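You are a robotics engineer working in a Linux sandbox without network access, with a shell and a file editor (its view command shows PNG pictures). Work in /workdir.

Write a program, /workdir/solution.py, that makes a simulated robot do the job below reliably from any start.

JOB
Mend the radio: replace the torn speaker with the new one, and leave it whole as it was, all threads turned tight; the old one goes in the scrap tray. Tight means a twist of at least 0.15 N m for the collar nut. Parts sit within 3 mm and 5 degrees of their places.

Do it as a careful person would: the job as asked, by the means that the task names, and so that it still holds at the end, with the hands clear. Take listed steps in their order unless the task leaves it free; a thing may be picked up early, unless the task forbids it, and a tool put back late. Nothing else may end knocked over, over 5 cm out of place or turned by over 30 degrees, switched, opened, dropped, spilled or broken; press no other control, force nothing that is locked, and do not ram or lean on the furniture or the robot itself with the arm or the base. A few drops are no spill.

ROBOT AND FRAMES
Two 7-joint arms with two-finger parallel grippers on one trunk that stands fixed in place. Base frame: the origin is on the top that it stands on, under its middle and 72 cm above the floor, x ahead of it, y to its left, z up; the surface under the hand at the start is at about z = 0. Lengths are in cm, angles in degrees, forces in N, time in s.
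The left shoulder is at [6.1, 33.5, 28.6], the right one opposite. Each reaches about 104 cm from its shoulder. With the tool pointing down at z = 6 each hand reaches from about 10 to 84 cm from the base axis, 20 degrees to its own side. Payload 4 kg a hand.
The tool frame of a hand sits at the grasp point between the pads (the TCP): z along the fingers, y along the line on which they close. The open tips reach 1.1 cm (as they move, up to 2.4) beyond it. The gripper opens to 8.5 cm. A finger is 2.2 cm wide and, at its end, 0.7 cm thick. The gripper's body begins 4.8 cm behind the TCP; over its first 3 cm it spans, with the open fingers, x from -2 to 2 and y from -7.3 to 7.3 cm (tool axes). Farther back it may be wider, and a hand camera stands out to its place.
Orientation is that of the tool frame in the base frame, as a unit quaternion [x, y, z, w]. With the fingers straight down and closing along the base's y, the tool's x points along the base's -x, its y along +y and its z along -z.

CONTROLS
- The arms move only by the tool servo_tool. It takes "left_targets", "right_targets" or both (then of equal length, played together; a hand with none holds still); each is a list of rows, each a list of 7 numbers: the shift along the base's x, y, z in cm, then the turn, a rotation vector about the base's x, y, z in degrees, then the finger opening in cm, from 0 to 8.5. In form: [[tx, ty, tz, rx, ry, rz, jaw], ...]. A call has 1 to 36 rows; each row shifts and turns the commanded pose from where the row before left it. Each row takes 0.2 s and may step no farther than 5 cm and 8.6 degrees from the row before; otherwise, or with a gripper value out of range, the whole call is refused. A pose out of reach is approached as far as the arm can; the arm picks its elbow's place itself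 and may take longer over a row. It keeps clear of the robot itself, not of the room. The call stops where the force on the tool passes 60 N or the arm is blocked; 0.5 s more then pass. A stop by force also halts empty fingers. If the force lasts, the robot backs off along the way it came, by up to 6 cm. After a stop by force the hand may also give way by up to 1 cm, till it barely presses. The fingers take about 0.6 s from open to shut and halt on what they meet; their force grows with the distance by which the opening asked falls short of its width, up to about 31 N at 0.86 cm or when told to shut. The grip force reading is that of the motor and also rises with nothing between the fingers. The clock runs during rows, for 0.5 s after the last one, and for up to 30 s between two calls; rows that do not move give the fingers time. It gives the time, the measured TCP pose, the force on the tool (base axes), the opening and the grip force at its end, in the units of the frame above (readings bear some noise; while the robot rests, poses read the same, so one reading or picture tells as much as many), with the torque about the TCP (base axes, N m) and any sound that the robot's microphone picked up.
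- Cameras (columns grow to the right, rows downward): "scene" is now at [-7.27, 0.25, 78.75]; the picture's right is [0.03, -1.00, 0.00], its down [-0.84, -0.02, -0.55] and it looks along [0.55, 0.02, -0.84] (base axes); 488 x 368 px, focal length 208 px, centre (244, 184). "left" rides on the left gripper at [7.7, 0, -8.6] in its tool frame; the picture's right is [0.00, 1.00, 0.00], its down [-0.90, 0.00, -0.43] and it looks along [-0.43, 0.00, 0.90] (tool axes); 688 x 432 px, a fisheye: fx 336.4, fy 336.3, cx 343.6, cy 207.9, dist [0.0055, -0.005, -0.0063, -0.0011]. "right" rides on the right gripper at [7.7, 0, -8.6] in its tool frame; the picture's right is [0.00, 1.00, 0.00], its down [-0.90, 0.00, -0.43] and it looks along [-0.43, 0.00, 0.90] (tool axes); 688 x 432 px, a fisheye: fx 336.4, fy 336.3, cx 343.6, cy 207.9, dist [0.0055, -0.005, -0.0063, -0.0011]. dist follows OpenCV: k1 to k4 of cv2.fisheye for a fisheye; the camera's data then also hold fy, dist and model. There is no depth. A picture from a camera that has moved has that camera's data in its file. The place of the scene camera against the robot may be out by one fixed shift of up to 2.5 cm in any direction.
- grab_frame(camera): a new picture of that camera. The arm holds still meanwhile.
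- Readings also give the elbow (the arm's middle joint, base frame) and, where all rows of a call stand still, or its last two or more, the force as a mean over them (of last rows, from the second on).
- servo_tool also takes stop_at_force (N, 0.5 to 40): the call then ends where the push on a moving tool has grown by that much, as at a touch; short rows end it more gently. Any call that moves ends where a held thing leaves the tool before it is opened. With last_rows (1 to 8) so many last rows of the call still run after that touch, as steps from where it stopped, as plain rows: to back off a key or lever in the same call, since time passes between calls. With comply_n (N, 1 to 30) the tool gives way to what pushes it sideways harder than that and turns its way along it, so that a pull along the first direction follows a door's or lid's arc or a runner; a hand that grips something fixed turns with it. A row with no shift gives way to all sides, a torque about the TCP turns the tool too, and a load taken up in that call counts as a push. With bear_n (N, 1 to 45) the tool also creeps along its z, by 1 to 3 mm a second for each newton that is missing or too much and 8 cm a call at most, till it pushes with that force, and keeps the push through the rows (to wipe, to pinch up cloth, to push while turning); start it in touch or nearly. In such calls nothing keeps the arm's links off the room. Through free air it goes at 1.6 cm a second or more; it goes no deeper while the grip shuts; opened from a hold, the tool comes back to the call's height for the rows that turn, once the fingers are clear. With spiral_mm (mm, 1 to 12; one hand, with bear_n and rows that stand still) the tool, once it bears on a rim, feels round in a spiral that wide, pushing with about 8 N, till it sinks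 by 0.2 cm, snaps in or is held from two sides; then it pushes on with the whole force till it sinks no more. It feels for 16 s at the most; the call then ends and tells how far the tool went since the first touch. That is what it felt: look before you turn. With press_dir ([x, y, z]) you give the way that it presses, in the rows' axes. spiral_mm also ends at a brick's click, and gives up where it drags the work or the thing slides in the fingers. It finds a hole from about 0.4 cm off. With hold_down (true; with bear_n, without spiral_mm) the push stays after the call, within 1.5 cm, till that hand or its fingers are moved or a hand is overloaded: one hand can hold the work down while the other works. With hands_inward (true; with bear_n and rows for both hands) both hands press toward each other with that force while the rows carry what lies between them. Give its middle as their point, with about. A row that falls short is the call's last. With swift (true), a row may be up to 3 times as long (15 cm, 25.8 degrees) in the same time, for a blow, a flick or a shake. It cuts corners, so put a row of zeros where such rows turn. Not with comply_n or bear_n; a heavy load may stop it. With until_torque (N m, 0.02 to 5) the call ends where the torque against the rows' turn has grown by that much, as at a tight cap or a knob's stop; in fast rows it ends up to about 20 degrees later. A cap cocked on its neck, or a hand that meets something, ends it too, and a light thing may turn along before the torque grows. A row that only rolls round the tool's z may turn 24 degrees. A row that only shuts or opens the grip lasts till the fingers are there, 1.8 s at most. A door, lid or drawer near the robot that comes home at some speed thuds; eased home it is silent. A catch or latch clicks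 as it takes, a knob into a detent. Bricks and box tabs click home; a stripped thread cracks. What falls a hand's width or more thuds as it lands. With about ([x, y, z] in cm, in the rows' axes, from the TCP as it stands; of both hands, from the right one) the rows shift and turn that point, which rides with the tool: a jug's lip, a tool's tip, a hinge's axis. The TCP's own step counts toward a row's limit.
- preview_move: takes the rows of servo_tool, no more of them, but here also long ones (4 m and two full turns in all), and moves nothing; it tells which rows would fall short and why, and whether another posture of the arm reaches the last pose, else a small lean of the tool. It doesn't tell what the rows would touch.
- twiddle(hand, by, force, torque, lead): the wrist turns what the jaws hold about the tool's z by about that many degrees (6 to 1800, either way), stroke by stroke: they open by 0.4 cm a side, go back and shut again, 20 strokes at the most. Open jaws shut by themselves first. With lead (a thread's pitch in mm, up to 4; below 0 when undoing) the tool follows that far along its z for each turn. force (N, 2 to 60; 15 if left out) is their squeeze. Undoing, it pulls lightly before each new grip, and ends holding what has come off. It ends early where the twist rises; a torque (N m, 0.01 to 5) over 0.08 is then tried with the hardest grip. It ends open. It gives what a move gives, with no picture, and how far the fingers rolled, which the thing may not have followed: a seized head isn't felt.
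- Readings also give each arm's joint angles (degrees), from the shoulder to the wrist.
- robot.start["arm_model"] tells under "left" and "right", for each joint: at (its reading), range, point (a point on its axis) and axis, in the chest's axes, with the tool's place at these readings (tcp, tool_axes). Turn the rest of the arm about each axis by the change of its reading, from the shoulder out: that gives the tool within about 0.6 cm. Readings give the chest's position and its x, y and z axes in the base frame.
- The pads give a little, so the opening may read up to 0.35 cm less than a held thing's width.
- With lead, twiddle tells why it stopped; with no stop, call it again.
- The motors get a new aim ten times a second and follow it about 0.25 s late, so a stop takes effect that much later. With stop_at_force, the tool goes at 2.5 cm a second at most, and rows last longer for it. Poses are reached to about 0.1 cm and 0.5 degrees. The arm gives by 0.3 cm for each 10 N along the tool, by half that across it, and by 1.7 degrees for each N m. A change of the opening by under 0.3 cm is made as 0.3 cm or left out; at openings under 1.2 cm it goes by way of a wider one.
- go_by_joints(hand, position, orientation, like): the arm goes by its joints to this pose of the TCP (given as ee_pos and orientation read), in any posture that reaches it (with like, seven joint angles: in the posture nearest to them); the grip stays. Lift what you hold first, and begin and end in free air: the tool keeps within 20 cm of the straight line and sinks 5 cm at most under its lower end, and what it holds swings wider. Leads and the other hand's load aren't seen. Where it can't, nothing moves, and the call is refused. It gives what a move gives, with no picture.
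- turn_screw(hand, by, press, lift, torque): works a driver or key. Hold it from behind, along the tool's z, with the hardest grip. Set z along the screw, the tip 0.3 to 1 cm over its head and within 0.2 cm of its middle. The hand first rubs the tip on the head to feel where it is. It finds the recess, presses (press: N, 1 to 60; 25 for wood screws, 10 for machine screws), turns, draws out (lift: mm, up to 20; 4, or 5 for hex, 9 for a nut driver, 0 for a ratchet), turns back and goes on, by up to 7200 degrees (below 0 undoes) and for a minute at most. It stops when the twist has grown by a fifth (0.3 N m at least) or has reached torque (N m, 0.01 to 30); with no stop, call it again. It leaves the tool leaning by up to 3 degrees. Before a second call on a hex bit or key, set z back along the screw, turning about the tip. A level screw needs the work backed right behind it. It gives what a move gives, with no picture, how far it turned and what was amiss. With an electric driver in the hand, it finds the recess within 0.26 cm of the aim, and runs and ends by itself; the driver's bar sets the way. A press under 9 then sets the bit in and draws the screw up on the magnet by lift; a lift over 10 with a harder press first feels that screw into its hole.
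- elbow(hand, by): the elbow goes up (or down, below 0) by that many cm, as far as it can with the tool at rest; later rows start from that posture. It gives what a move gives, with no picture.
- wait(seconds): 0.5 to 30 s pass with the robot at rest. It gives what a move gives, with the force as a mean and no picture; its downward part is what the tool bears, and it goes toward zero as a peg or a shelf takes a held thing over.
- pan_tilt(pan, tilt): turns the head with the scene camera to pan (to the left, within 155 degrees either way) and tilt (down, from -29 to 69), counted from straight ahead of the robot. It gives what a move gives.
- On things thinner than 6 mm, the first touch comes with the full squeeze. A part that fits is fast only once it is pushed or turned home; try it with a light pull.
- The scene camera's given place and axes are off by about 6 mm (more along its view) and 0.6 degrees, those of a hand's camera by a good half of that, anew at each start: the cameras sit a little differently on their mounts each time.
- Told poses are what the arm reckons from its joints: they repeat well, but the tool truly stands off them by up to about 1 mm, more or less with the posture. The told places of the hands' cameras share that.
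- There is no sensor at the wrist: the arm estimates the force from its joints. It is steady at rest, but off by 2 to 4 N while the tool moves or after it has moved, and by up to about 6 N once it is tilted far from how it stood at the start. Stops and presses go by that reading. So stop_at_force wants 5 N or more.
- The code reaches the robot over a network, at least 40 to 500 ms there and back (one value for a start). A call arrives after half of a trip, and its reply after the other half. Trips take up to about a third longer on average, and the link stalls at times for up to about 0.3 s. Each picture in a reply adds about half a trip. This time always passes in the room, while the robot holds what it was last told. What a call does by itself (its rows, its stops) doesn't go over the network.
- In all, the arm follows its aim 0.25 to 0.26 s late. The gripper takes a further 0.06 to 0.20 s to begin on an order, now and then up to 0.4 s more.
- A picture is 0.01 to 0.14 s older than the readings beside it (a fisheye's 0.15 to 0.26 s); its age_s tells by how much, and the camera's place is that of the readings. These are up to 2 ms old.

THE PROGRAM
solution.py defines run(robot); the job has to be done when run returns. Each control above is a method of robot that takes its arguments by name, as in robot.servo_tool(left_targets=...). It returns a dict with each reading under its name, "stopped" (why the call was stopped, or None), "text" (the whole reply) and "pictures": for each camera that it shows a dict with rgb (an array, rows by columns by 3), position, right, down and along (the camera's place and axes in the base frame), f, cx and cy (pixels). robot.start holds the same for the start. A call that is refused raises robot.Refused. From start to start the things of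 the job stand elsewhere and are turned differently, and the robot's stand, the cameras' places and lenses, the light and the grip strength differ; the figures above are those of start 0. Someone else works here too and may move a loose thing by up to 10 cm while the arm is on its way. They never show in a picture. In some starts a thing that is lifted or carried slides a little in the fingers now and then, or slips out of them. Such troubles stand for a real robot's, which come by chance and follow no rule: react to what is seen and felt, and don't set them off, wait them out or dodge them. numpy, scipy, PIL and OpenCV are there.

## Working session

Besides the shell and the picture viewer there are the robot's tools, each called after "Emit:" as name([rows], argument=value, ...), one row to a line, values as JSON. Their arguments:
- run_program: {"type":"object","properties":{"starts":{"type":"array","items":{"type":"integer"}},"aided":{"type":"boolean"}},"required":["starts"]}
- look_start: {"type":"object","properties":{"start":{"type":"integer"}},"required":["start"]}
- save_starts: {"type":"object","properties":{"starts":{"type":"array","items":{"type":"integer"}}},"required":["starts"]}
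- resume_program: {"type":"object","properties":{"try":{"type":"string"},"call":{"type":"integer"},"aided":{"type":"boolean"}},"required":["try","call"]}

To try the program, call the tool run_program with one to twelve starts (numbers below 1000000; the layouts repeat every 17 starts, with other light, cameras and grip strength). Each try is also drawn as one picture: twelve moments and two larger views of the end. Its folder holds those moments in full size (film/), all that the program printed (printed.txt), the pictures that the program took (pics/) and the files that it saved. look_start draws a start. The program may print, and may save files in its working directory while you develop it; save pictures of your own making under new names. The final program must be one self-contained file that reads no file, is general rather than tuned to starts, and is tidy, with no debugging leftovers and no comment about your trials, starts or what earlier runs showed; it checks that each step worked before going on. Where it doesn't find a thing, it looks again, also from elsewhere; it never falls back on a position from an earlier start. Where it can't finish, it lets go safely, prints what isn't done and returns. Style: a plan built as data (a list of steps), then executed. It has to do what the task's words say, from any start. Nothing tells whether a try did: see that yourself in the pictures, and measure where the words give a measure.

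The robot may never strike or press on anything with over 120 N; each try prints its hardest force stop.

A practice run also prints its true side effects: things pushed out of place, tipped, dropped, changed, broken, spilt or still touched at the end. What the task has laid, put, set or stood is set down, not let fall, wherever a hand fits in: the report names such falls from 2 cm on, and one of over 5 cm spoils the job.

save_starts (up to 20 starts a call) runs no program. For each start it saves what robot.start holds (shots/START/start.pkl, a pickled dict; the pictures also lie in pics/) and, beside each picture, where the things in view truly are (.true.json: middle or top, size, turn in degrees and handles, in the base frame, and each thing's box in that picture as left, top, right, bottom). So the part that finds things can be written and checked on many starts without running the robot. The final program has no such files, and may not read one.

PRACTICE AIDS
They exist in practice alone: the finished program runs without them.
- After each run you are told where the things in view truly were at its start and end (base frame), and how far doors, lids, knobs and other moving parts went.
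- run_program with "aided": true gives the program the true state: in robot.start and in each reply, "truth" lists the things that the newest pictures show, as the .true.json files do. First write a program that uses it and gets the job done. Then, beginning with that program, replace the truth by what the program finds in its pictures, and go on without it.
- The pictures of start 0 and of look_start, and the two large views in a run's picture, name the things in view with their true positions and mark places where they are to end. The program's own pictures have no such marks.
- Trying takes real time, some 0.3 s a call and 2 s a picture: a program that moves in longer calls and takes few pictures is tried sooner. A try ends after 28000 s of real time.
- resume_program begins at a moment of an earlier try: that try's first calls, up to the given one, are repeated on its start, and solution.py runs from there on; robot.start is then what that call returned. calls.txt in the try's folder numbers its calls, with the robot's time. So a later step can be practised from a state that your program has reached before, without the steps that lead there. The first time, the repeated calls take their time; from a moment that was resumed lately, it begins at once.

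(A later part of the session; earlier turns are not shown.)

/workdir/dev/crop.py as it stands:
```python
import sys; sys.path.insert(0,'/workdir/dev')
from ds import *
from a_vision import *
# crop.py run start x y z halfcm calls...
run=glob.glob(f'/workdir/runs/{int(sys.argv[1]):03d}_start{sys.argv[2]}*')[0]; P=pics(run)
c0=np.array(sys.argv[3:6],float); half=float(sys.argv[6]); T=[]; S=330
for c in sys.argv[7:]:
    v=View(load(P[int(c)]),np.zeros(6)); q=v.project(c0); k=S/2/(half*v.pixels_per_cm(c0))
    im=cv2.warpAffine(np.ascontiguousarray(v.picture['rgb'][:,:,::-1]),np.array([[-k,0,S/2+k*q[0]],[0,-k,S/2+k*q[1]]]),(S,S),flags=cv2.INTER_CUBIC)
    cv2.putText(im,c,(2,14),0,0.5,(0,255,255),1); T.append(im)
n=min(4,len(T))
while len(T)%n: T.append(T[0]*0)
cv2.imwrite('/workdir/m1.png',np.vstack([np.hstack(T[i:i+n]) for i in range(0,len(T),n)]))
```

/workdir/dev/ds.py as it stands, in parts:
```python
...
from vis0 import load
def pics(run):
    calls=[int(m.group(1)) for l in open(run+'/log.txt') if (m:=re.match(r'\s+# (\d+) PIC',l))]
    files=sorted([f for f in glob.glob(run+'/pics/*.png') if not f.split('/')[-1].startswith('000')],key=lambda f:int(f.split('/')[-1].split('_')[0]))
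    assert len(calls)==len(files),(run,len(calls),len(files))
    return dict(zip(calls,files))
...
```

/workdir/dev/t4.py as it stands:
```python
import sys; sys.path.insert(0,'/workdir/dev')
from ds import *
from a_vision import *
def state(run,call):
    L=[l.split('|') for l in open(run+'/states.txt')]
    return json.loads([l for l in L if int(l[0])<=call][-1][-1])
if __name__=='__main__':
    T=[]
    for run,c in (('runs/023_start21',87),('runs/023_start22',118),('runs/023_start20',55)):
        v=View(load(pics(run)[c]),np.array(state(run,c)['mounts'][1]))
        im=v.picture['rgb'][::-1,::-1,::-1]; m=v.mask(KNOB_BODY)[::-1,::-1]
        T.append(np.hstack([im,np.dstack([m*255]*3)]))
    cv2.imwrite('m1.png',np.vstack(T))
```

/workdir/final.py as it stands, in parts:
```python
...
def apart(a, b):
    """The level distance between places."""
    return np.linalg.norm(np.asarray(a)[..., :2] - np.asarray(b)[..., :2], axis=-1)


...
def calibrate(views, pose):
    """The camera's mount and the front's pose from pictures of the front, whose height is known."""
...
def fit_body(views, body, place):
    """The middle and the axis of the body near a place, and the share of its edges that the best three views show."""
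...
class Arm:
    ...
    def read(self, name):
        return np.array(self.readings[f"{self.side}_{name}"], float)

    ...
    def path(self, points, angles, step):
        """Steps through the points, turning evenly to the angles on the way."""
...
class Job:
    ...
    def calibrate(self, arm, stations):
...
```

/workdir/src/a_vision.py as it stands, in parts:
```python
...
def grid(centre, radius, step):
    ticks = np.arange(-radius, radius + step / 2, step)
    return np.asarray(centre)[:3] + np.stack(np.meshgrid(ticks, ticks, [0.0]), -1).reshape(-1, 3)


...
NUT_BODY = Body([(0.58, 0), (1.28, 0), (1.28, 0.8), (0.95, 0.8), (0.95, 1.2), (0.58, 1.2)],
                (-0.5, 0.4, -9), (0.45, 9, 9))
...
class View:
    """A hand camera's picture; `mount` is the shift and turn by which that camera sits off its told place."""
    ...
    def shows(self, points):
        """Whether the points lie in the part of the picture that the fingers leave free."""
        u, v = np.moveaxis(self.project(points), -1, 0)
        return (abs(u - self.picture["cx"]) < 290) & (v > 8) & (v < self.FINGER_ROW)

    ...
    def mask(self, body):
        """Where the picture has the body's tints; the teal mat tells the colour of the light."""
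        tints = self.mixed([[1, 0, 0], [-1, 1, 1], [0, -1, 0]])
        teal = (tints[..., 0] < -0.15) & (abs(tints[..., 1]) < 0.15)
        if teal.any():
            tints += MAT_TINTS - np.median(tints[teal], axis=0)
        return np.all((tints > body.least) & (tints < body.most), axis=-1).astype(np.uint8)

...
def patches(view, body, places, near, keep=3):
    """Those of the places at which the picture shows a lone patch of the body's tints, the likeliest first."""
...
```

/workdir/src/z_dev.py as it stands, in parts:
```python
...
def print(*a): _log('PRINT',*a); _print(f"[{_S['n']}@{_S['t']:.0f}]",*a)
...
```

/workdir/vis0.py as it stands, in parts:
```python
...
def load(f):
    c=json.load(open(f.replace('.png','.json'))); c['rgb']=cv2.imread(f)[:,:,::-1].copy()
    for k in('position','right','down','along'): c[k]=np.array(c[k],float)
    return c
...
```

View /workdir/m1.png

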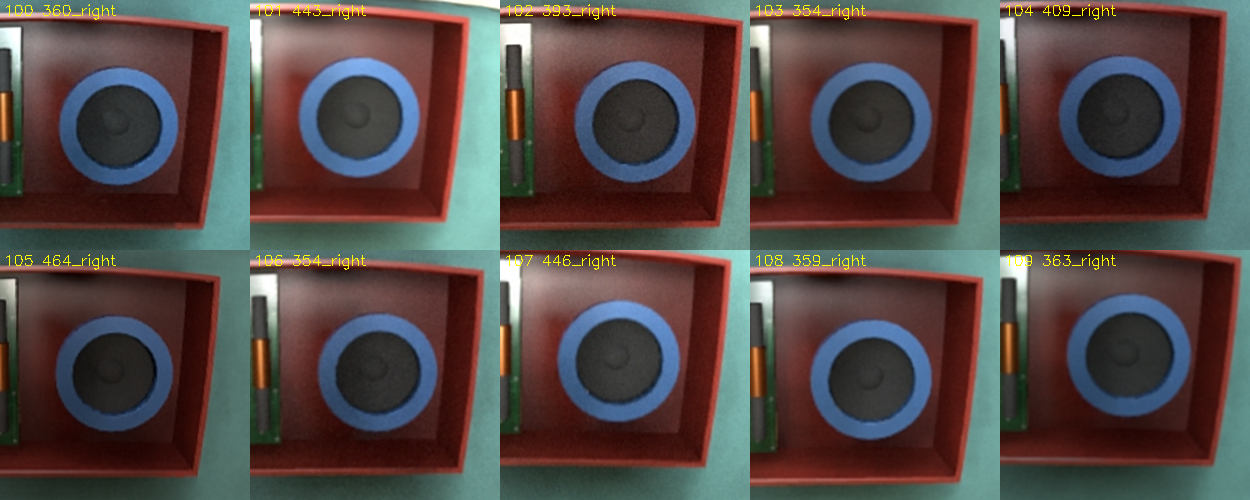

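View /workdir/m2.png

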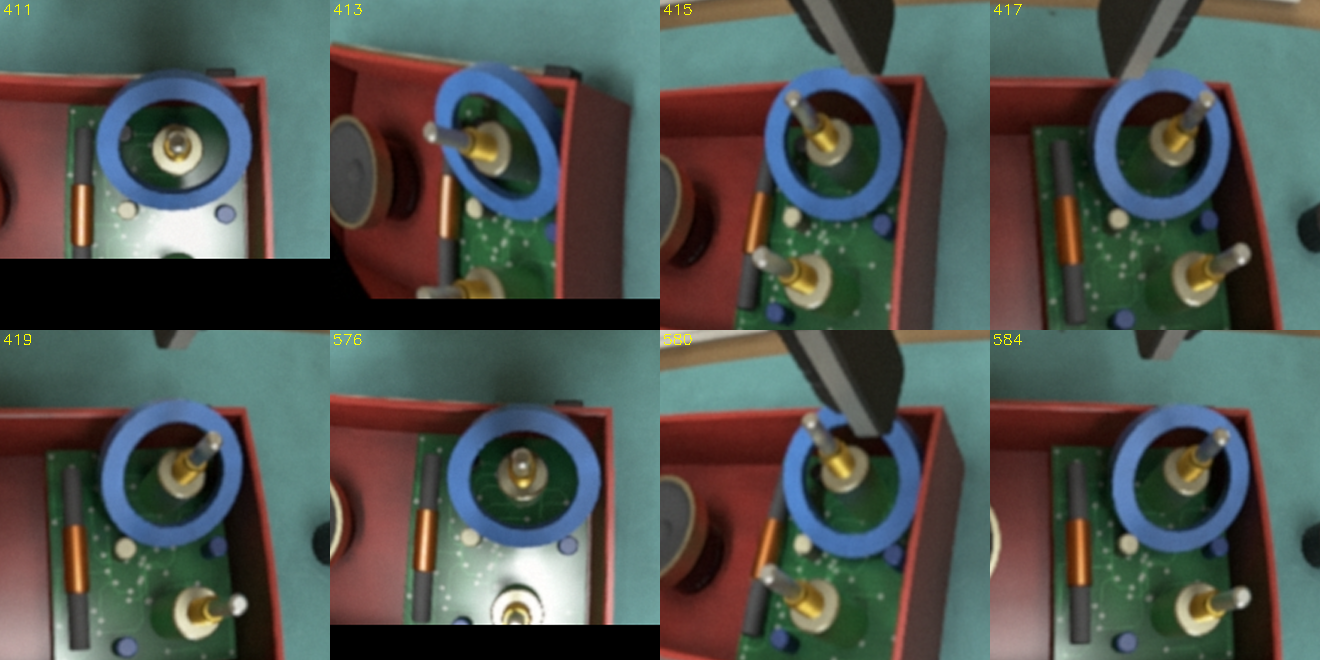

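```bash
cd /workdir && cat dev/ds.py; python3 - <<'EOF'
import re
s=open('/workdir/dev/ds.py').read()
s=s.replace("def pics(run):\n","def pics(run):\n    import os\n    if not os.path.exists(run+'/log.txt'): return {int(os.path.basename(f).split('_')[0]):f for f in glob.glob(run+'/pics/*.png') if 'scene' not in f}\n")
open('/workdir/dev/ds.py','w').write(s)
EOF
python3 dev/crop.py 34 114 21 -7 1.3 7 456 458 460 464 478 480 482 550 552 554 856 854 && cp m1.png m2.png && python3 dev/crop.py 34 114 33 0 1.3 12 387 405 407 409 432 434 436 442
```

```text
import sys,glob,json,re; sys.path.insert(0,'/workdir'); sys.path.insert(0,'/workdir/src')
import numpy as np, cv2
from vis0 import load
def pics(run):
    calls=[int(m.group(1)) for l in open(run+'/log.txt') if (m:=re.match(r'\s+# (\d+) PIC',l))]
    files=sorted([f for f in glob.glob(run+'/pics/*.png') if not f.split('/')[-1].startswith('000')],key=lambda f:int(f.split('/')[-1].split('_')[0]))
    assert len(calls)==len(files),(run,len(calls),len(files))
    return dict(zip(calls,files))
NAME={'knob':'radio knob','nut':'collar nut','ring':'speaker ring','front':'radio front'}
def drops():
    out=[]
    for run in sorted(glob.glob('/workdir/runs/020_start*')):
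        P=pics(run); prev=[]
        for l in open(run+'/drops.txt'):
            d=json.loads(l); d['run']=run.split('start')[1]; d['files']=[P[c] for c in d['calls']]
            n=NAME.get(d['name'].split()[-1],d['name'])
            known=[np.array(p[:2]) for k,p in d['state']['parts'].items() if p is not None and k!=d['name'] and k.split()[-1]==d['name'].split()[-1]]
            known+=[np.array(e['true']['centre'][:2]) for e in prev if e['name'].split()[-1]==d['name'].split()[-1] and e['true']]
            C=[t for t in d['truth'] if t['name']==n and all(np.linalg.norm(t['centre'][:2]-k)>0.7 for k in known)]
            d['true']=C[0] if C else None; d['known']=known; out.append(d); prev.append(d)
    return out
if __name__=='__main__':
    from a_vision import *
    D=drops(); T=[]
    for i,d in enumerate(D):
        t=d['true']; print(i,d['run'],d['name'],d['tilt'],t and (t['centre'],t['tilt']),end=' | ')
        if not t: continue
        v=View(load(d['files'][1]),np.array(d['state']['mounts'][d['side']=='right'])); c=v.project(np.array(t['centre']))
        h=max(t['size'])*0.9*336/np.linalg.norm(v.eye-t['centre']); k=140/(2*h)
        im=cv2.warpAffine(np.ascontiguousarray(v.picture['rgb'][:,:,::-1]),np.array([[-k,0,70+k*c[0]],[0,-k,70+k*c[1]]]),(140,140),flags=cv2.INTER_CUBIC)
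        cv2.putText(im,f"{i} t{t['tilt']}",(2,12),0,0.45,(0,255,255),1); T.append(im)
    while len(T)%10: T.append(T[0]*0)
    cv2.imwrite('m1.png',np.vstack([np.hstack(T[i:i+10]) for i in range(0,len(T),10)]))
```

View /workdir/m1.png

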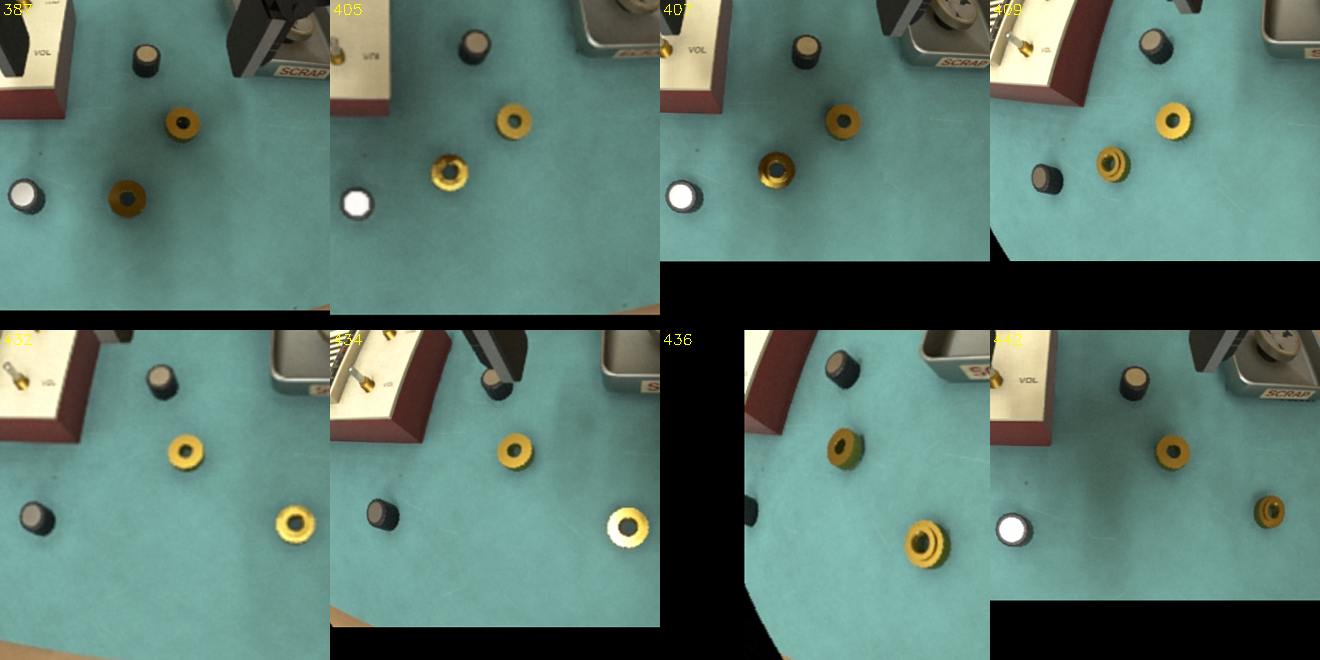

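View /workdir/m2.png

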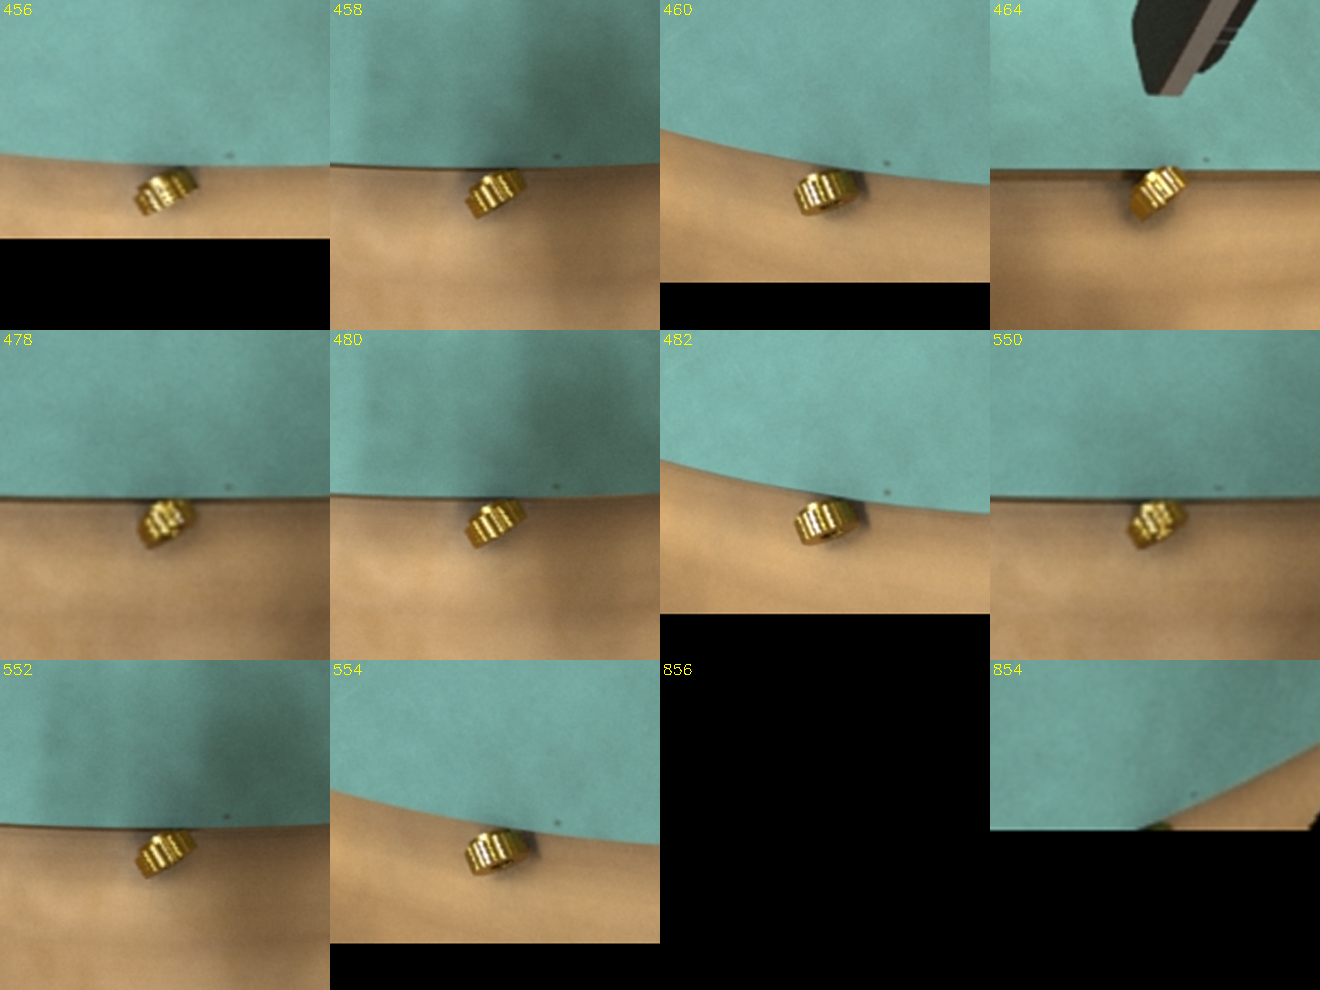

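```bash
cd /workdir && python3 dev/crop.py 34 119 44.6 11.4 9.5 3 014 017 019 040 && cp m1.png m2.png && cat > dev/t16.py <<'EOF'
import sys; sys.path.insert(0,'/workdir/dev')
from ds import *
from a_vision import *
P=pics('/workdir/runs/034_start114'); T=[]
c0=np.array([20,-6.7,1.3])
for c in (456,478,492,494,550,571,633,635):
    v=View(load(P[c]),np.zeros(6)); m=v.mask(NUT_BODY)
    pl=grid([*v.eye[:2]+[7.7,0],1.8],22,0.4)
    print(c,np.round(v.eye,1),v.shows(c0),np.round(patches(v,NUT_BODY,pl,c0),1).tolist())
    im=v.picture['rgb'][:280].copy(); im2=np.dstack([m[:280]*255]*3)
    T.append(cv2.resize(np.hstack([im,im2]),None,fx=0.47,fy=0.47,interpolation=cv2.INTER_AREA)[...,::-1])
cv2.imwrite('m1.png',np.vstack([np.hstack(T[i:i+2]) for i in range(0,len(T),2)]))
EOF
python3 dev/t16.py
```

```text
456 [ 23.9 -10.2  34.7] True [[36.0, -1.4, 1.8], [20.0, -7.0, 1.8]]
478 [11.7 -6.9 34.6] True [[19.8, -6.9, 1.8]]
492 [34.3 -2.4 22.3] False [[36.8, -2.0, 1.8], [41.2, 14.4, 1.8], [47.6, 14.8, 1.8]]
494 [ 35.4 -16.4  22.4] False [[35.9, -1.2, 1.8], [48.7, -35.2, 1.8], [48.3, -38.4, 1.8]]
550 [11.8 -7.1 34.6] True [[19.9, -7.1, 1.8]]
571 [11.8 -7.1 34.6] True [[19.9, -7.1, 1.8]]
633 [11.9 -7.  34.6] True [[19.6, -7.1, 1.8]]
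635 [17.3 -6.8 22.3] True [[19.8, -7.2, 1.8]]
```

View /workdir/m1.png

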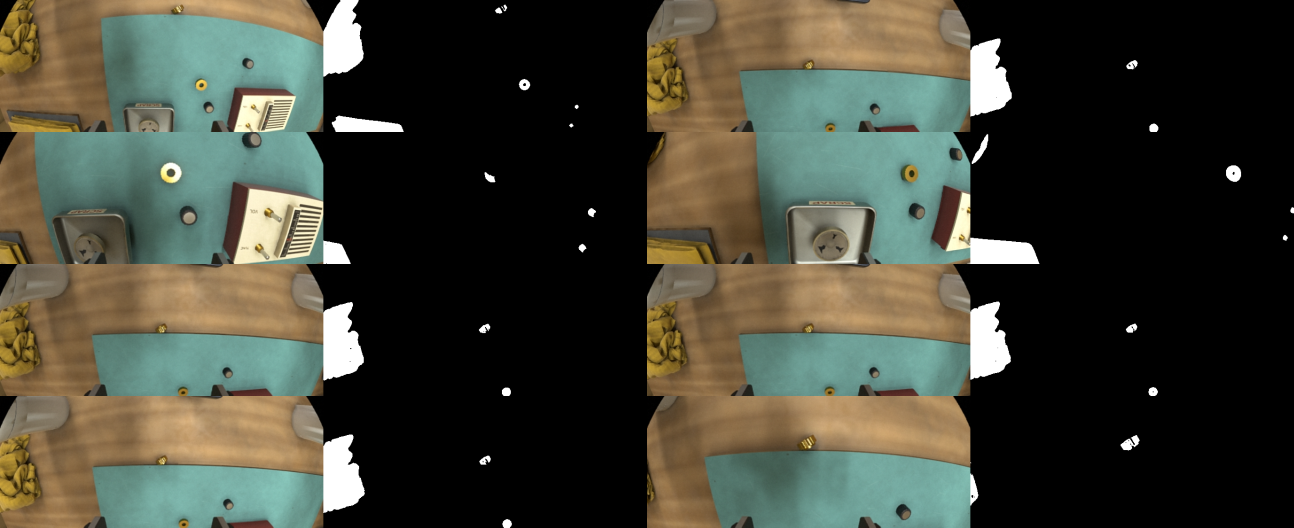

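View /workdir/m2.png

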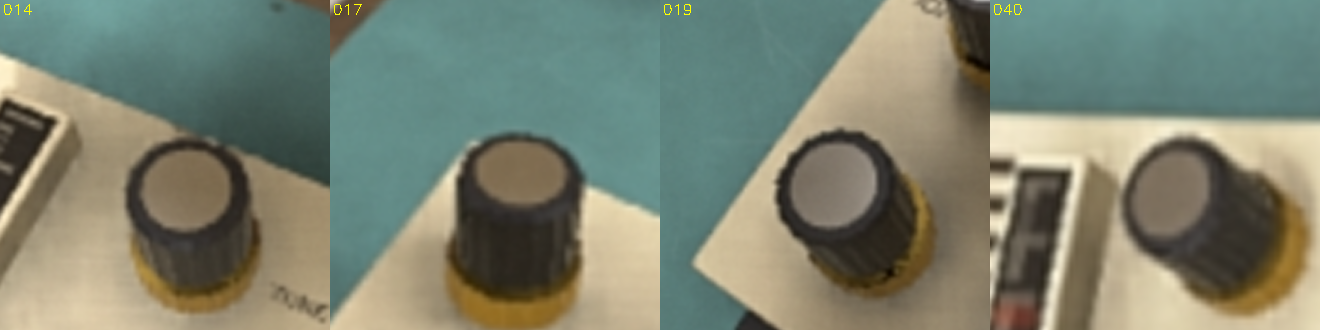

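```bash
cd /workdir && cat > dev/t16.py <<'EOF'
import sys; sys.path.insert(0,'/workdir/dev')
from ds import *
from final import *
np.set_printoptions(precision=2,suppress=True)
P=pics('/workdir/runs/034_start114'); T=[]
mount,radio=calibrate([View(load(P[c]),np.zeros(6)) for c in (14,17,19)],np.array([42,17,6.2,0,0,0.]))
print(mount,radio)
c0=np.array([19.9,-7.0,1.8]); K=sorted(P)
for c in (456,478,550,571,592,613,633,682,731,782):
    v=View(load(P[c]),mount); pl=grid([*v.eye[:2]+[7.7,0],1.8],22,0.4); pa=patches(v,NUT_BODY,pl,c0)
    pa=[p for p in pa if apart(p,c0)<2]
    i=K.index(c); vs=[View(load(P[k]),mount) for k in K[i+1:i+6]]
    if not pa: print(c,'none',np.round(v.eye,1)); continue
    ok=[w for w in vs if w.shows(pa[0])]
    print(c,pa[0],len(ok),[np.round(w.eye[:2]).tolist() for w in vs], fit_body(ok,NUT_BODY,pa[0]) if len(ok)>1 else '')
EOF
python3 dev/t16.py
```

```text
[ 0.26  0.17 -0.17 -0.08  0.1  -0.07] [42.03 17.    6.2  -0.24  0.    0.  ]
456 [20.44 -7.16  1.8 ] 5 [[17.0, -6.0], [21.0, -19.0], [13.0, -11.0], [10.0, 3.0], [18.0, 7.0]] (array([19.97, -6.73,  1.42]), array([-0.86, -0.51,  0.03]), np.float64(0.5670326352119446))
478 [19.9  -6.65  1.8 ] 5 [[17.0, -6.0], [21.0, -19.0], [13.0, -11.0], [10.0, 3.0], [18.0, 8.0]] (array([19.81, -6.85,  1.34]), array([-0.33, -0.16, -0.93]), np.float64(0.4464155236879985))
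550 [19.95 -6.84  1.8 ] 5 [[17.0, -7.0], [21.0, -19.0], [13.0, -10.0], [10.0, 2.0], [18.0, 7.0]] (array([20.01, -6.72,  1.25]), array([-0.85, -0.53, -0.  ]), np.float64(0.5587121645609537))
571 [19.99 -6.84  1.8 ] 5 [[17.0, -6.0], [21.0, -19.0], [13.0, -11.0], [10.0, 3.0], [18.0, 8.0]] (array([20.  , -6.76,  1.23]), array([-0.84, -0.55,  0.02]), np.float64(0.5425351858139038))
592 [20.04 -6.73  1.8 ] 5 [[17.0, -6.0], [21.0, -19.0], [13.0, -11.0], [10.0, 3.0], [18.0, 8.0]] (array([20.  , -6.69,  1.26]), array([-0.85, -0.53, -0.01]), np.float64(0.5435160001118978))
613 [19.86 -6.9   1.8 ] 5 [[17.0, -6.0], [21.0, -19.0], [13.0, -11.0], [10.0, 3.0], [18.0, 8.0]] (array([19.94, -6.68,  0.71]), array([ 0.11,  0.01, -0.99]), np.float64(0.4294636050860087))
633 [19.64 -6.79  1.8 ] 5 [[17.0, -7.0], [21.0, -18.0], [13.0, -11.0], [10.0, 3.0], [18.0, 8.0]] (array([19.82, -6.88,  1.41]), array([-0.3 , -0.21, -0.93]), np.float64(0.4327726463476817))
682 [20.72 -6.85  1.8 ] 0 [[37.0, 11.0], [38.0, -3.0], [30.0, 2.0], [30.0, 20.0], [35.0, 21.0]] 
731 none [35.5 21.4 22.5]
782 none [29.8 20.2 22.5]
```

```bash
cd /workdir && cp -r src src_v3 && for f in dev/t11.py dev/t12.py dev/t13.py dev/t15.py dev/samples.py; do echo "== $f"; head -c 1100 $f; done; nproc
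```

```text
== dev/t11.py
import sys; sys.path.insert(0,'/workdir/dev')
from ds import *
from a_vision import *
pic=load(pics('runs/027_start39')[12])
DOWN = Rotation.from_quat([0, 1, 0, 0])
def view(spot,h,yaw):
    R=(turn(yaw)*DOWN); p=dict(pic)
    p['position']=np.r_[spot,h]+R.apply([7.7,0,-8.6]); p['right']=R.apply([0,1,0]); p['down']=R.apply([-.9,0,-.43]); p['along']=R.apply([-.43,0,.9])
    return View(p,np.zeros(6))
for st in [((3, -7), 11, 25), ((0, 5), 11, -60), ((-3, -3), 9.5, -150),((-1, -1), 10, -150),((0, 0), 10, -150),((3, 7), 11, -15), ((0, -3), 11, -95),((0, 0), 11, -95),((0, 1), 11, -95), ((-3, 3), 9.5, -180)]:
    v=view(*st); px=v.project(FRONT.outline[:,:3]); u,w=px.T
    print(st,'u',u.min().round(),u.max().round(),'v',w.min().round(),w.max().round(),'top out',(w<8).mean().round(2),'finger',((w>258)&(abs(u-344)>100)).mean().round(2))
== dev/t12.py
import sys; sys.path.insert(0,'/workdir/dev')
from ds import *
from a_vision import *
run='runs/028_start52'; P=pics(run)
L=open(run+'/log.txt').read().split('\n')
# a picture taken with a part in hand and one with open fingers
out=[]
for i,l in enumerate(L):
    if l.startswith('> offset_in_hand new'): c=int(re.match(r'\s+# (\d+)',L[i+1]).group(1)); out.append((c,4.96,2.08,0))
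out=out[:1]+[(411,8.5,1.07,1)]
T=[]
for c,gap,tip,side in out:
    pic=load(P[c]); m=np.array(state(run,c)['mounts'][side]) if False else None
    from t4 import state
    v=View(pic,np.array(state(run,c)['mounts'][side]))
    r,d,a=(np.array(pic[k]) for k in('right','down','along'))
    ty=r; tx=-0.90*d-0.43*a; tz=-0.43*d+0.90*a; tcp=np.array(pic['position'])-7.7*tx+8.6*tz
    k=4; x0,y0=350,215
    im=cv2.resize(np.ascontiguousarray(pic['rgb'][y0:432,x0:x0+230,::-1]),None,fx=k/1.4,fy=k/1.4,interpolation=cv2.INTER_CUBIC)
    im=cv2.convertScaleAbs(im,alpha=1.8,beta=10)
    for h in (0,0.5,1,1.5,2,3,4,5):
        for o in (0,0.7,1.4,2.1,2.8):
            q=(v.project(tcp+tx*1.1+ty*(gap/2+o)+tz*(tip-h))-[x0,y0]== dev/t13.py
import glob,re,numpy as np
A=[];B=[]
for f in sorted(glob.glob('runs/02[4-8]*/log.txt')):
    L=[l for l in open(f) if re.match(r'\s+# \d+ \d+ [lr] servo',l)]
    F=lambda l: float(re.search(r'F \[([^\]]*)\]',l).group(1).split(',')[2])
    for i,l in enumerate(L):
        m=re.search(r'servo 5 \[0\. +0\. +1\.2 0\. *\]',l) or re.search(r'servo 4 \[0\. +0\. +1\.2 0\. *\]',l)
        if m and float(re.search(r'gap ([\d.]+)',l).group(1))>0.5:
            nxt=L[i+1]; up=re.search(r'servo \d+ \[0\. +0\. +([\d.]+)',nxt)
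            A.append((F(l),F(nxt) if up else np.nan,F(L[i-2]),f[5:16],l.split()[1]))
a=np.array([x[:3] for x in A]); print(len(a),np.nanmean(a,0),np.nanstd(a,0))
for x in sorted(A)[:14]: print(x)
print()
for x in sorted([x for x in A if x[1]==x[1]],key=lambda x:x[1])[:8]: print(x)
== dev/t15.py
import sys; sys.path.insert(0,'/workdir/dev')
from ds import *
from t4 import state
from a_vision import *
run='runs/029_start56'; P=pics(run); st=state(run,366); radio=np.array([42.05,16.76,6.11,-0.08,0,0]); T=[]
for c in (355,357,359,361,363,365):
    v=View(load(P[c]),np.array(st['mounts'][1])); c0=point_of(radio,[0.5,-1.5,-2.5]); S=440; half=6.5
    q=v.project(c0); k=S/2/(half*v.pixels_per_cm(c0)); M=np.array([[-k,0,S/2+k*q[0]],[0,-k,S/2+k*q[1]]])
    im=cv2.warpAffine(np.ascontiguousarray(v.picture['rgb'][:,:,::-1]),M,(S,S),flags=cv2.INTER_CUBIC); im=cv2.convertScaleAbs(im,alpha=1.4)
    def pl(pts,col):
        p=v.project(point_of(radio,np.array(pts,float)))@M[:,:2].T+M[:,2]
        for x in p: cv2.circle(im,tuple(int(round(a)) for a in x),1,col,-1)
    yb,zb,yr,zr=map(float,sys.argv[1:5])
    pl([(x,yb,zb) for x in np.arange(-4.5,4.6,0.5)],(0,255,255))
    pl([(x,yr,zr) for x in np.arange(-4,4.1,0.5)],(255,0,255))
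    T.append(im)
cv2.imwrite('m1.png',np.vstack([np.hstack(T[:3]),np.hstack(T[3:])]))
== dev/samples.py
"""all examine sets with the truth"""
import sys,pickle; sys.path.insert(0,'/workdir/dev')
from ds import *
from t4 import state
from t5 import sets23
def nums(l): return [float(x) for x in re.findall(r'-?\d+\.?\d*(?:e-?\d+)?',l)]
def from_runs(glb):
    for run in sorted(glob.glob(glb)):
        P=pics(run); cur=None; sets=[]; n=0; T=[]; cands=[]
        for l in open(run+'/log.txt'):
            m=re.match(r'\s+# (\d+)',l)
            if m: n=int(m.group(1))
            if re.match(r'> (fetch|pick_up|tip) |DROP',l) or 'slipped' in l: T=[]
            if 'TRUE' in l: T.append(l)
            if '= patches' in l: cands=[np.array(nums(x)) for x in re.findall(r'array\(\[([^\]]*)\]',l)]
            if l.startswith('> examine'): cur=dict(name=l[10:].strip(),calls=[],at=[],T=T,cands=cands,tag=run.split('/')[-1].replace('_start','/')+f':{n}'); sets.append(cur)
            if cur is not None and m and len(cur['calls'])<5:
                if 'PIC' in l: cur['calls'].append(n); cur['at'].append(last)
                else: last=np.array(nums(l.split('->')[1])[:3])
        for s in sets:
       2
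```

```bash
cd /workdir && cat dev/x6.py; echo ======; cat dev/t14.py | head -40
```

```text
# ---- practice: let parts go at random during carries
_rng=None; _done=set()
_carry=Job.carry
def _drop(self,arm,spot,yaw):
    part=arm.load; key=(part.name,_S['step'])
    if key in _done or part.fallen or _rng.random()>_P or not _WANT(part): _done.add(key); return _carry(self,arm,spot,yaw)
    _done.add(key)
    f=_rng.random(); f=(f if part.name=='front' or _S['step']=='scrap' else 0.6*f if _S['step']=='take_off' else 1-0.6*f); mid=arm.position+(np.r_[spot[:2],0]-arm.position)*[f,f,0]
    _carry(self,arm,mid,arm.angles[0])
    tilt=_rng.choice([0,1,1])*(part.body is not None)
    if tilt:
        try: arm.go(arm.position+1.2*UP,angles=[arm.angles[0],_rng.uniform(-30,35),_rng.uniform(-30,30)])
        except Mishap: pass
    a=arm.ajar; arm.grip(part.width+2.0); arm.ajar=a
    _log('DROP',part.name,_S['step'],round(f,2),tilt,arm.position)
    arm.rise(arm.position[Z]+1.5)
    part.fallen,part.pose=True,np.r_[arm.position,arm.angles]
    raise Mishap('dropped')
Job.carry=_drop
_WANT=lambda part: part.fixing is None
_P=0.9
_perform=Job.perform
def _perf(self,*a):
    _S['step']=a[0]; return _perform(self,*a)
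Job.perform=_perf
_print0=_print
def _print(*a):
    if 'dropped' not in str(a): _print0(*[str(x)[:140] for x in a])
_run2=run
def run(robot):
    global _rng
    _rng=np.random.default_rng(int(robot.start['pictures']['scene']['rgb'].sum()))
    _run2(robot)
======
import sys; sys.path.insert(0,'/workdir'); 
from final import *
np.set_printoptions(precision=2,suppress=True,linewidth=200)
import time
radio=np.array([42,17,6.18,-0.5,0,0.])
def test(name,body,mid,axis,things,bench=-100,radio=radio):
    axis=np.array(axis,float); axis/=np.linalg.norm(axis)
    pose=pose_along(np.array(mid,float),axis,body.height); pts=point_of(pose,body.points)
    yaws=bench+wrap(pose[YAW]-bench+np.arange(0,180,15),180); t=time.time()
    G=sorted(grips_from_above(pts,yaws,[(radio,CASE_BLOCKS)]+things,1.18),key=lambda g:-g[0])
    print(name,len(G),'%.1fs'%(time.time()-t)); seen=[]
    for g in G:
        if round(g[2]) in seen: continue
        seen.append(round(g[2])); print('   %.2f'%g[0],g[1],'yaw %.0f w %.2f open %.2f tip %.2f'%(g[2],g[3],g[4],g[1][2]-fingertip(g[3])))
        if len(seen)>3: break
spk=(np.r_[point_of(radio,[0,4,-1.1]),0,0,0],np.array([(0,0,0,0,2.5,0)]))
test('corner',SPEAKER_BODY,(44.2,23.3,4.05),(.94,-.34,.05),[])
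test('ring52',RING_BODY,(45.1,11.56,4.98),(-.57,0,.82),[spk])
test('ring50',RING_BODY,(44.1,11.7,3.9),(0.1,.1,1),[spk])
test('seat',SPEAKER_BODY,(42,21,3.63),(0,0,1),[])
test('ring on spk',RING_BODY,(42.5,22,5.9),(0,.15,1),[spk])
test('side floor',SPEAKER_BODY,(39.3,19.5,3.3),(-.5,-.6,.53),[])
test('torn51',SPEAKER_BODY,(45.9,18.0,4.0),(0.4,0.1,-.91),[],-70,np.array([43,17,6.18,-0.5,0,0.]))
test('mat side',SPEAKER_BODY,(42.4,41.5,3.09),(-.43,-.72,.54),[])
test('knob side',KNOB_BODY,(30,0,2.32),(.6,.8,0),[],-70)
test('nut side',NUT_BODY,(30,0,2.46),(.6,.8,0),[],-70)
test('nut flat',NUT_BODY,(30,0,1.78),(0,0,1),[],-70)
test('nut by wall',NUT_BODY,(35.3,12,1.78),(0,0,1),[],-70)
test('ring flat',RING_BODY,(30,0,1.68),(0,0,1),[],-70)
test('ring by wall',RING_BODY,(42,29,1.68),(0,0,1),[])
test('nut cocked',NUT_BODY,(39.3,10.9,8.7),(0,-.7,.7),[(radio,FRONT_BLOCKS)],-70)
test('56',SPEAKER_BODY,(44.64,18.27,3.01),(0,0,1),[],-70,np.array([42.05,16.76,6.11,-0.08,0,0]))
```

```bash
cd /workdir && tail -n +18 dev/samples.py; echo =====; cat dev/eb.py; python3 -c "
import pickle; S=pickle.load(open('dev/samples.pkl','rb')); print(len(S), S[0].keys()); import collections; print(collections.Counter(s['name'].split()[-1] for s in S))"
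```

```text
                if 'PIC' in l: cur['calls'].append(n); cur['at'].append(last)
                else: last=np.array(nums(l.split('->')[1])[:3])
        for s in sets:
            if len(s['calls'])<5: continue
            files=[P[c] for c in s['calls']]; st=state(run,s['calls'][0]); kind=s['name'].split()[-1]
            xy=(s['at'][2]+s['at'][3])[:2]/2+[2,0]; place=min(s['cands'],key=lambda c:np.linalg.norm(c[:2]-xy),default=np.r_[xy,2.5])
            if np.linalg.norm(place[:2]-xy)>2.5: place=np.r_[xy,2.5]
            C=[nums(l) for l in s['T'] if NAME.get(kind,s['name']) in l]; C=[c for c in C if np.linalg.norm(c[:2]-place[:2])<(3.5 if kind=='speaker' else 2)]
            yield dict(tag=s['tag'],kind=kind,files=files,mount=np.array(st['mounts']['left' not in files[0]]),place=place,true=np.array(C[-1][:3]) if C else None,tilt=C[-1][4] if C else None,radio=np.array(st['radio']),closed=st['parts']['front'][1])
def old():
    for i,d in enumerate(drops()):
        t=d['true']; kind=d['name'].split()[-1]
        if t and kind!='front': yield dict(tag=f'020:{i}',kind=kind,files=d['files'],mount=np.array(d['state']['mounts'][d['side']=='right']),place=np.array(t['centre'])+np.random.default_rng(i).normal(0,0.4,3),true=np.array(t['centre']),tilt=t['tilt'],radio=np.array(d['state']['radio']),closed=d['state']['closed'])
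    TR={('20',147):((39.4,11.3,8.7),0),('20',282):((31.1,-9,2.2),0),('21',65):((39.5,11.3,8.7),0),('22',74):((40,3.3,2.4),90),('22',96):((31,-9.3,2.4),90)}
    for run,calls,files,c,st in sets23():
        t=TR.get((run[-2:],calls[0]),(None,None))
        yield dict(tag=f'023/{run[-2:]}:{calls[0]}',kind='knob',files=files,mount=np.array(st['mounts'][1]),place=c,true=t[0] and np.array(t[0]),tilt=t[1],radio=np.array(st['radio']),closed=True)
if __name__=='__main__':
    S=list(old())+list(from_runs('runs/02[4-9]_start*'))+list(from_runs('runs/0[3-9]?_start*'))
    pickle.dump(S,open('/workdir/dev/samples.pkl','wb'))
    import collections; print(collections.Counter((s['kind'],s['true'] is not None) for s in S))
=====
import sys,time,pickle,os; sys.path.insert(0,'/workdir/dev')
from ds import *
from functools import lru_cache
exec(open('/workdir/src/a_vision.py').read())
TW=float(os.environ.get('TW',1)); C0=float(os.environ.get('C0',0.1))
KEEP=eval(os.environ.get('KEEP','(20,10,8,5,3,2,1)')); BL=float(os.environ.get('BL',0.6)); SHR=float(os.environ.get('SHR',1.45))
ZM=float(os.environ.get('ZM',0))
G=lambda k,d: type(d)(os.environ.get(k,d)); EPS=G('EPS',0.03); PW=G('PW',1.0); DL=G('DL',0.5); NA=G('NA',100); C0=G('C0',0.45); BL=G('BL',0.3)
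HARD='024/21:545 024/21:577 024/20:54 020:2 020:9 024/20:189 020:30 020:43 020:3 020:19 024/20:879 020:1 020:23 024/21:739'.split()
np.set_printoptions(precision=2,suppress=True,linewidth=200)
SH=dict(knob=KNOB_BODY,nut=NUT_BODY,ring=RING_BODY,speaker=SPEAKER_BODY)
def one(s):
    V=[View(load(f),s['mount']) for f in s['files']]; V=[v for v in V if v.shows(s['place'])]
    if len(V)<3: return None
    body=SH[s['kind']]; t0=time.time(); c,ax,m3=fit_body(V,body,s['place']); per=[m3]; lean=np.degrees(np.arccos(ax[2]))
    rv=[]
    ok='' if s['true'] is None else ('ok ' if abs(lean-s['tilt'])<14 and np.linalg.norm(c-s['true'])<0.4 else 'BAD')
    return dict(kind=s['kind'],ok=ok or 'neg',m3=np.mean(per[:3]),rv=(rv or [0])[0],t=time.time()-t0,lean=lean,txt=f"{s['kind']} {ok or 'neg'} {s['tag']} true {s['tilt']} fit {lean:.0f} {c-s['true'] if ok else c} m3 {np.mean(per[:3]):.2f} rival {(rv or [0])[0]:.2f}")
if __name__=='__main__':
    from multiprocessing import Pool
    S=[s for s in pickle.load(open('/workdir/dev/samples.pkl','rb')) if eval(sys.argv[1])]
    with Pool(2) as p: R=[r for r in p.map(one,S) if r]
    if len(sys.argv)>2: print(' | '.join(r['txt'].split()[2]+' '+r['ok']+' %.0f %.2f r%.2f'%(r['lean'],r['m3'],r['rv']) for r in R),np.mean([r['t'] for r in R]).round(1)); sys.exit()
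    for k in SH:
        G=[r for r in R if r['kind']==k and r['ok']=='ok ']; N=sorted([r for r in R if r['kind']==k and r['ok']=='neg'],key=lambda r:-r['m3'])
        print(k,len(G),'ok; lowest',np.sort([r['m3'] for r in G])[:6],'rivals',np.sort([r['rv'] for r in G])[-6:],'time',np.mean([r['t'] for r in G]).round(1))
        for r in [r for r in R if r['kind']==k and r['ok']=='BAD']+N[:4]: print('  ',r['txt'])
237 dict_keys(['tag', 'kind', 'files', 'mount', 'place', 'true', 'tilt', 'radio', 'closed'])Traceback (most recent call last):
  File "<string>", line 2, in <module>
    import pickle; S=pickle.load(open('dev/samples.pkl','rb')); print(len(S), S[0].keys()); import collections; print(collections.Counter(s['name'].split()[-1] for s in S))
                                                                                                                      ~~~~~~~~~~~~~~~~~~~^^^^^^^^^^^^^^^^^^^^^^^^^^^^^^^^^^
    self.update(iterable, **kwds)
    ~~~~~~~~~~~^^^^^^^^^^^^^^^^^^
    _count_elements(self, iterable)
    ~~~~~~~~~~~~~~~^^^^^^^^^^^^^^^^
  File "<string>", line 2, in <genexpr>
    import pickle; S=pickle.load(open('dev/samples.pkl','rb')); print(len(S), S[0].keys()); import collections; print(collections.Counter(s['name'].split()[-1] for s in S))
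                                                                                                                                          ~^^^^^^^^
KeyError: 'name'
```

```bash
cd /workdir && cat > dev/t17.py <<'EOF'
import sys,time,os,pickle; sys.path.insert(0,'/workdir/dev')
from ds import *
from multiprocessing import Pool
src=open('/workdir/src/a_vision.py').read()
for a,b in zip(sys.argv[1::2],sys.argv[2::2]):
    assert a in src,a; src=src.replace(a,b)
exec(src)
np.set_printoptions(precision=2,suppress=True)
P=pics('/workdir/runs/034_start114'); K=sorted(P)
mount=np.array([0.26,0.17,-0.17,-0.08,0.1,-0.07])
def one(a):
    c,seed=a; i=K.index(c); vs=[View(load(P[k]),mount) for k in K[i+1:i+6]]
    t=time.time(); m,ax,sh=fit_body(vs,NUT_BODY,np.array([19.9,-6.85,1.8])+np.random.default_rng(c+seed).normal(0,0.2,3)*[1,1,0])
    return abs(ax@[0.85,0.53,0])>0.95,round(float(sh),2),time.time()-t
with Pool(2) as p: R=p.map(one,[(c,s) for c in (456,478,550,571,592,613,633) for s in (0,1)])
print(sum(r[0] for r in R),'of',len(R),[r[1] for r in R],np.mean([r[2] for r in R]).round(1))
EOF
python3 dev/t17.py; python3 dev/t17.py "(20, 10, 8, 5, 3, 2, 1)" "(60, 25, 12, 6, 3, 2, 1)"; python3 dev/t17.py "(20, 10, 8, 5, 3, 2, 1)" "(100, 40, 20, 8, 3, 2, 1)"
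```

```text
7 of 14 [0.57, 0.57, 0.44, 0.43, 0.56, 0.45, 0.55, 0.55, 0.44, 0.43, 0.56, 0.44, 0.43, 0.55] 2.7
14 of 14 [0.57, 0.57, 0.56, 0.55, 0.56, 0.56, 0.55, 0.55, 0.56, 0.55, 0.56, 0.54, 0.53, 0.55] 3.3
14 of 14 [0.57, 0.57, 0.56, 0.55, 0.56, 0.56, 0.55, 0.55, 0.56, 0.55, 0.56, 0.54, 0.53, 0.55] 3.3
```

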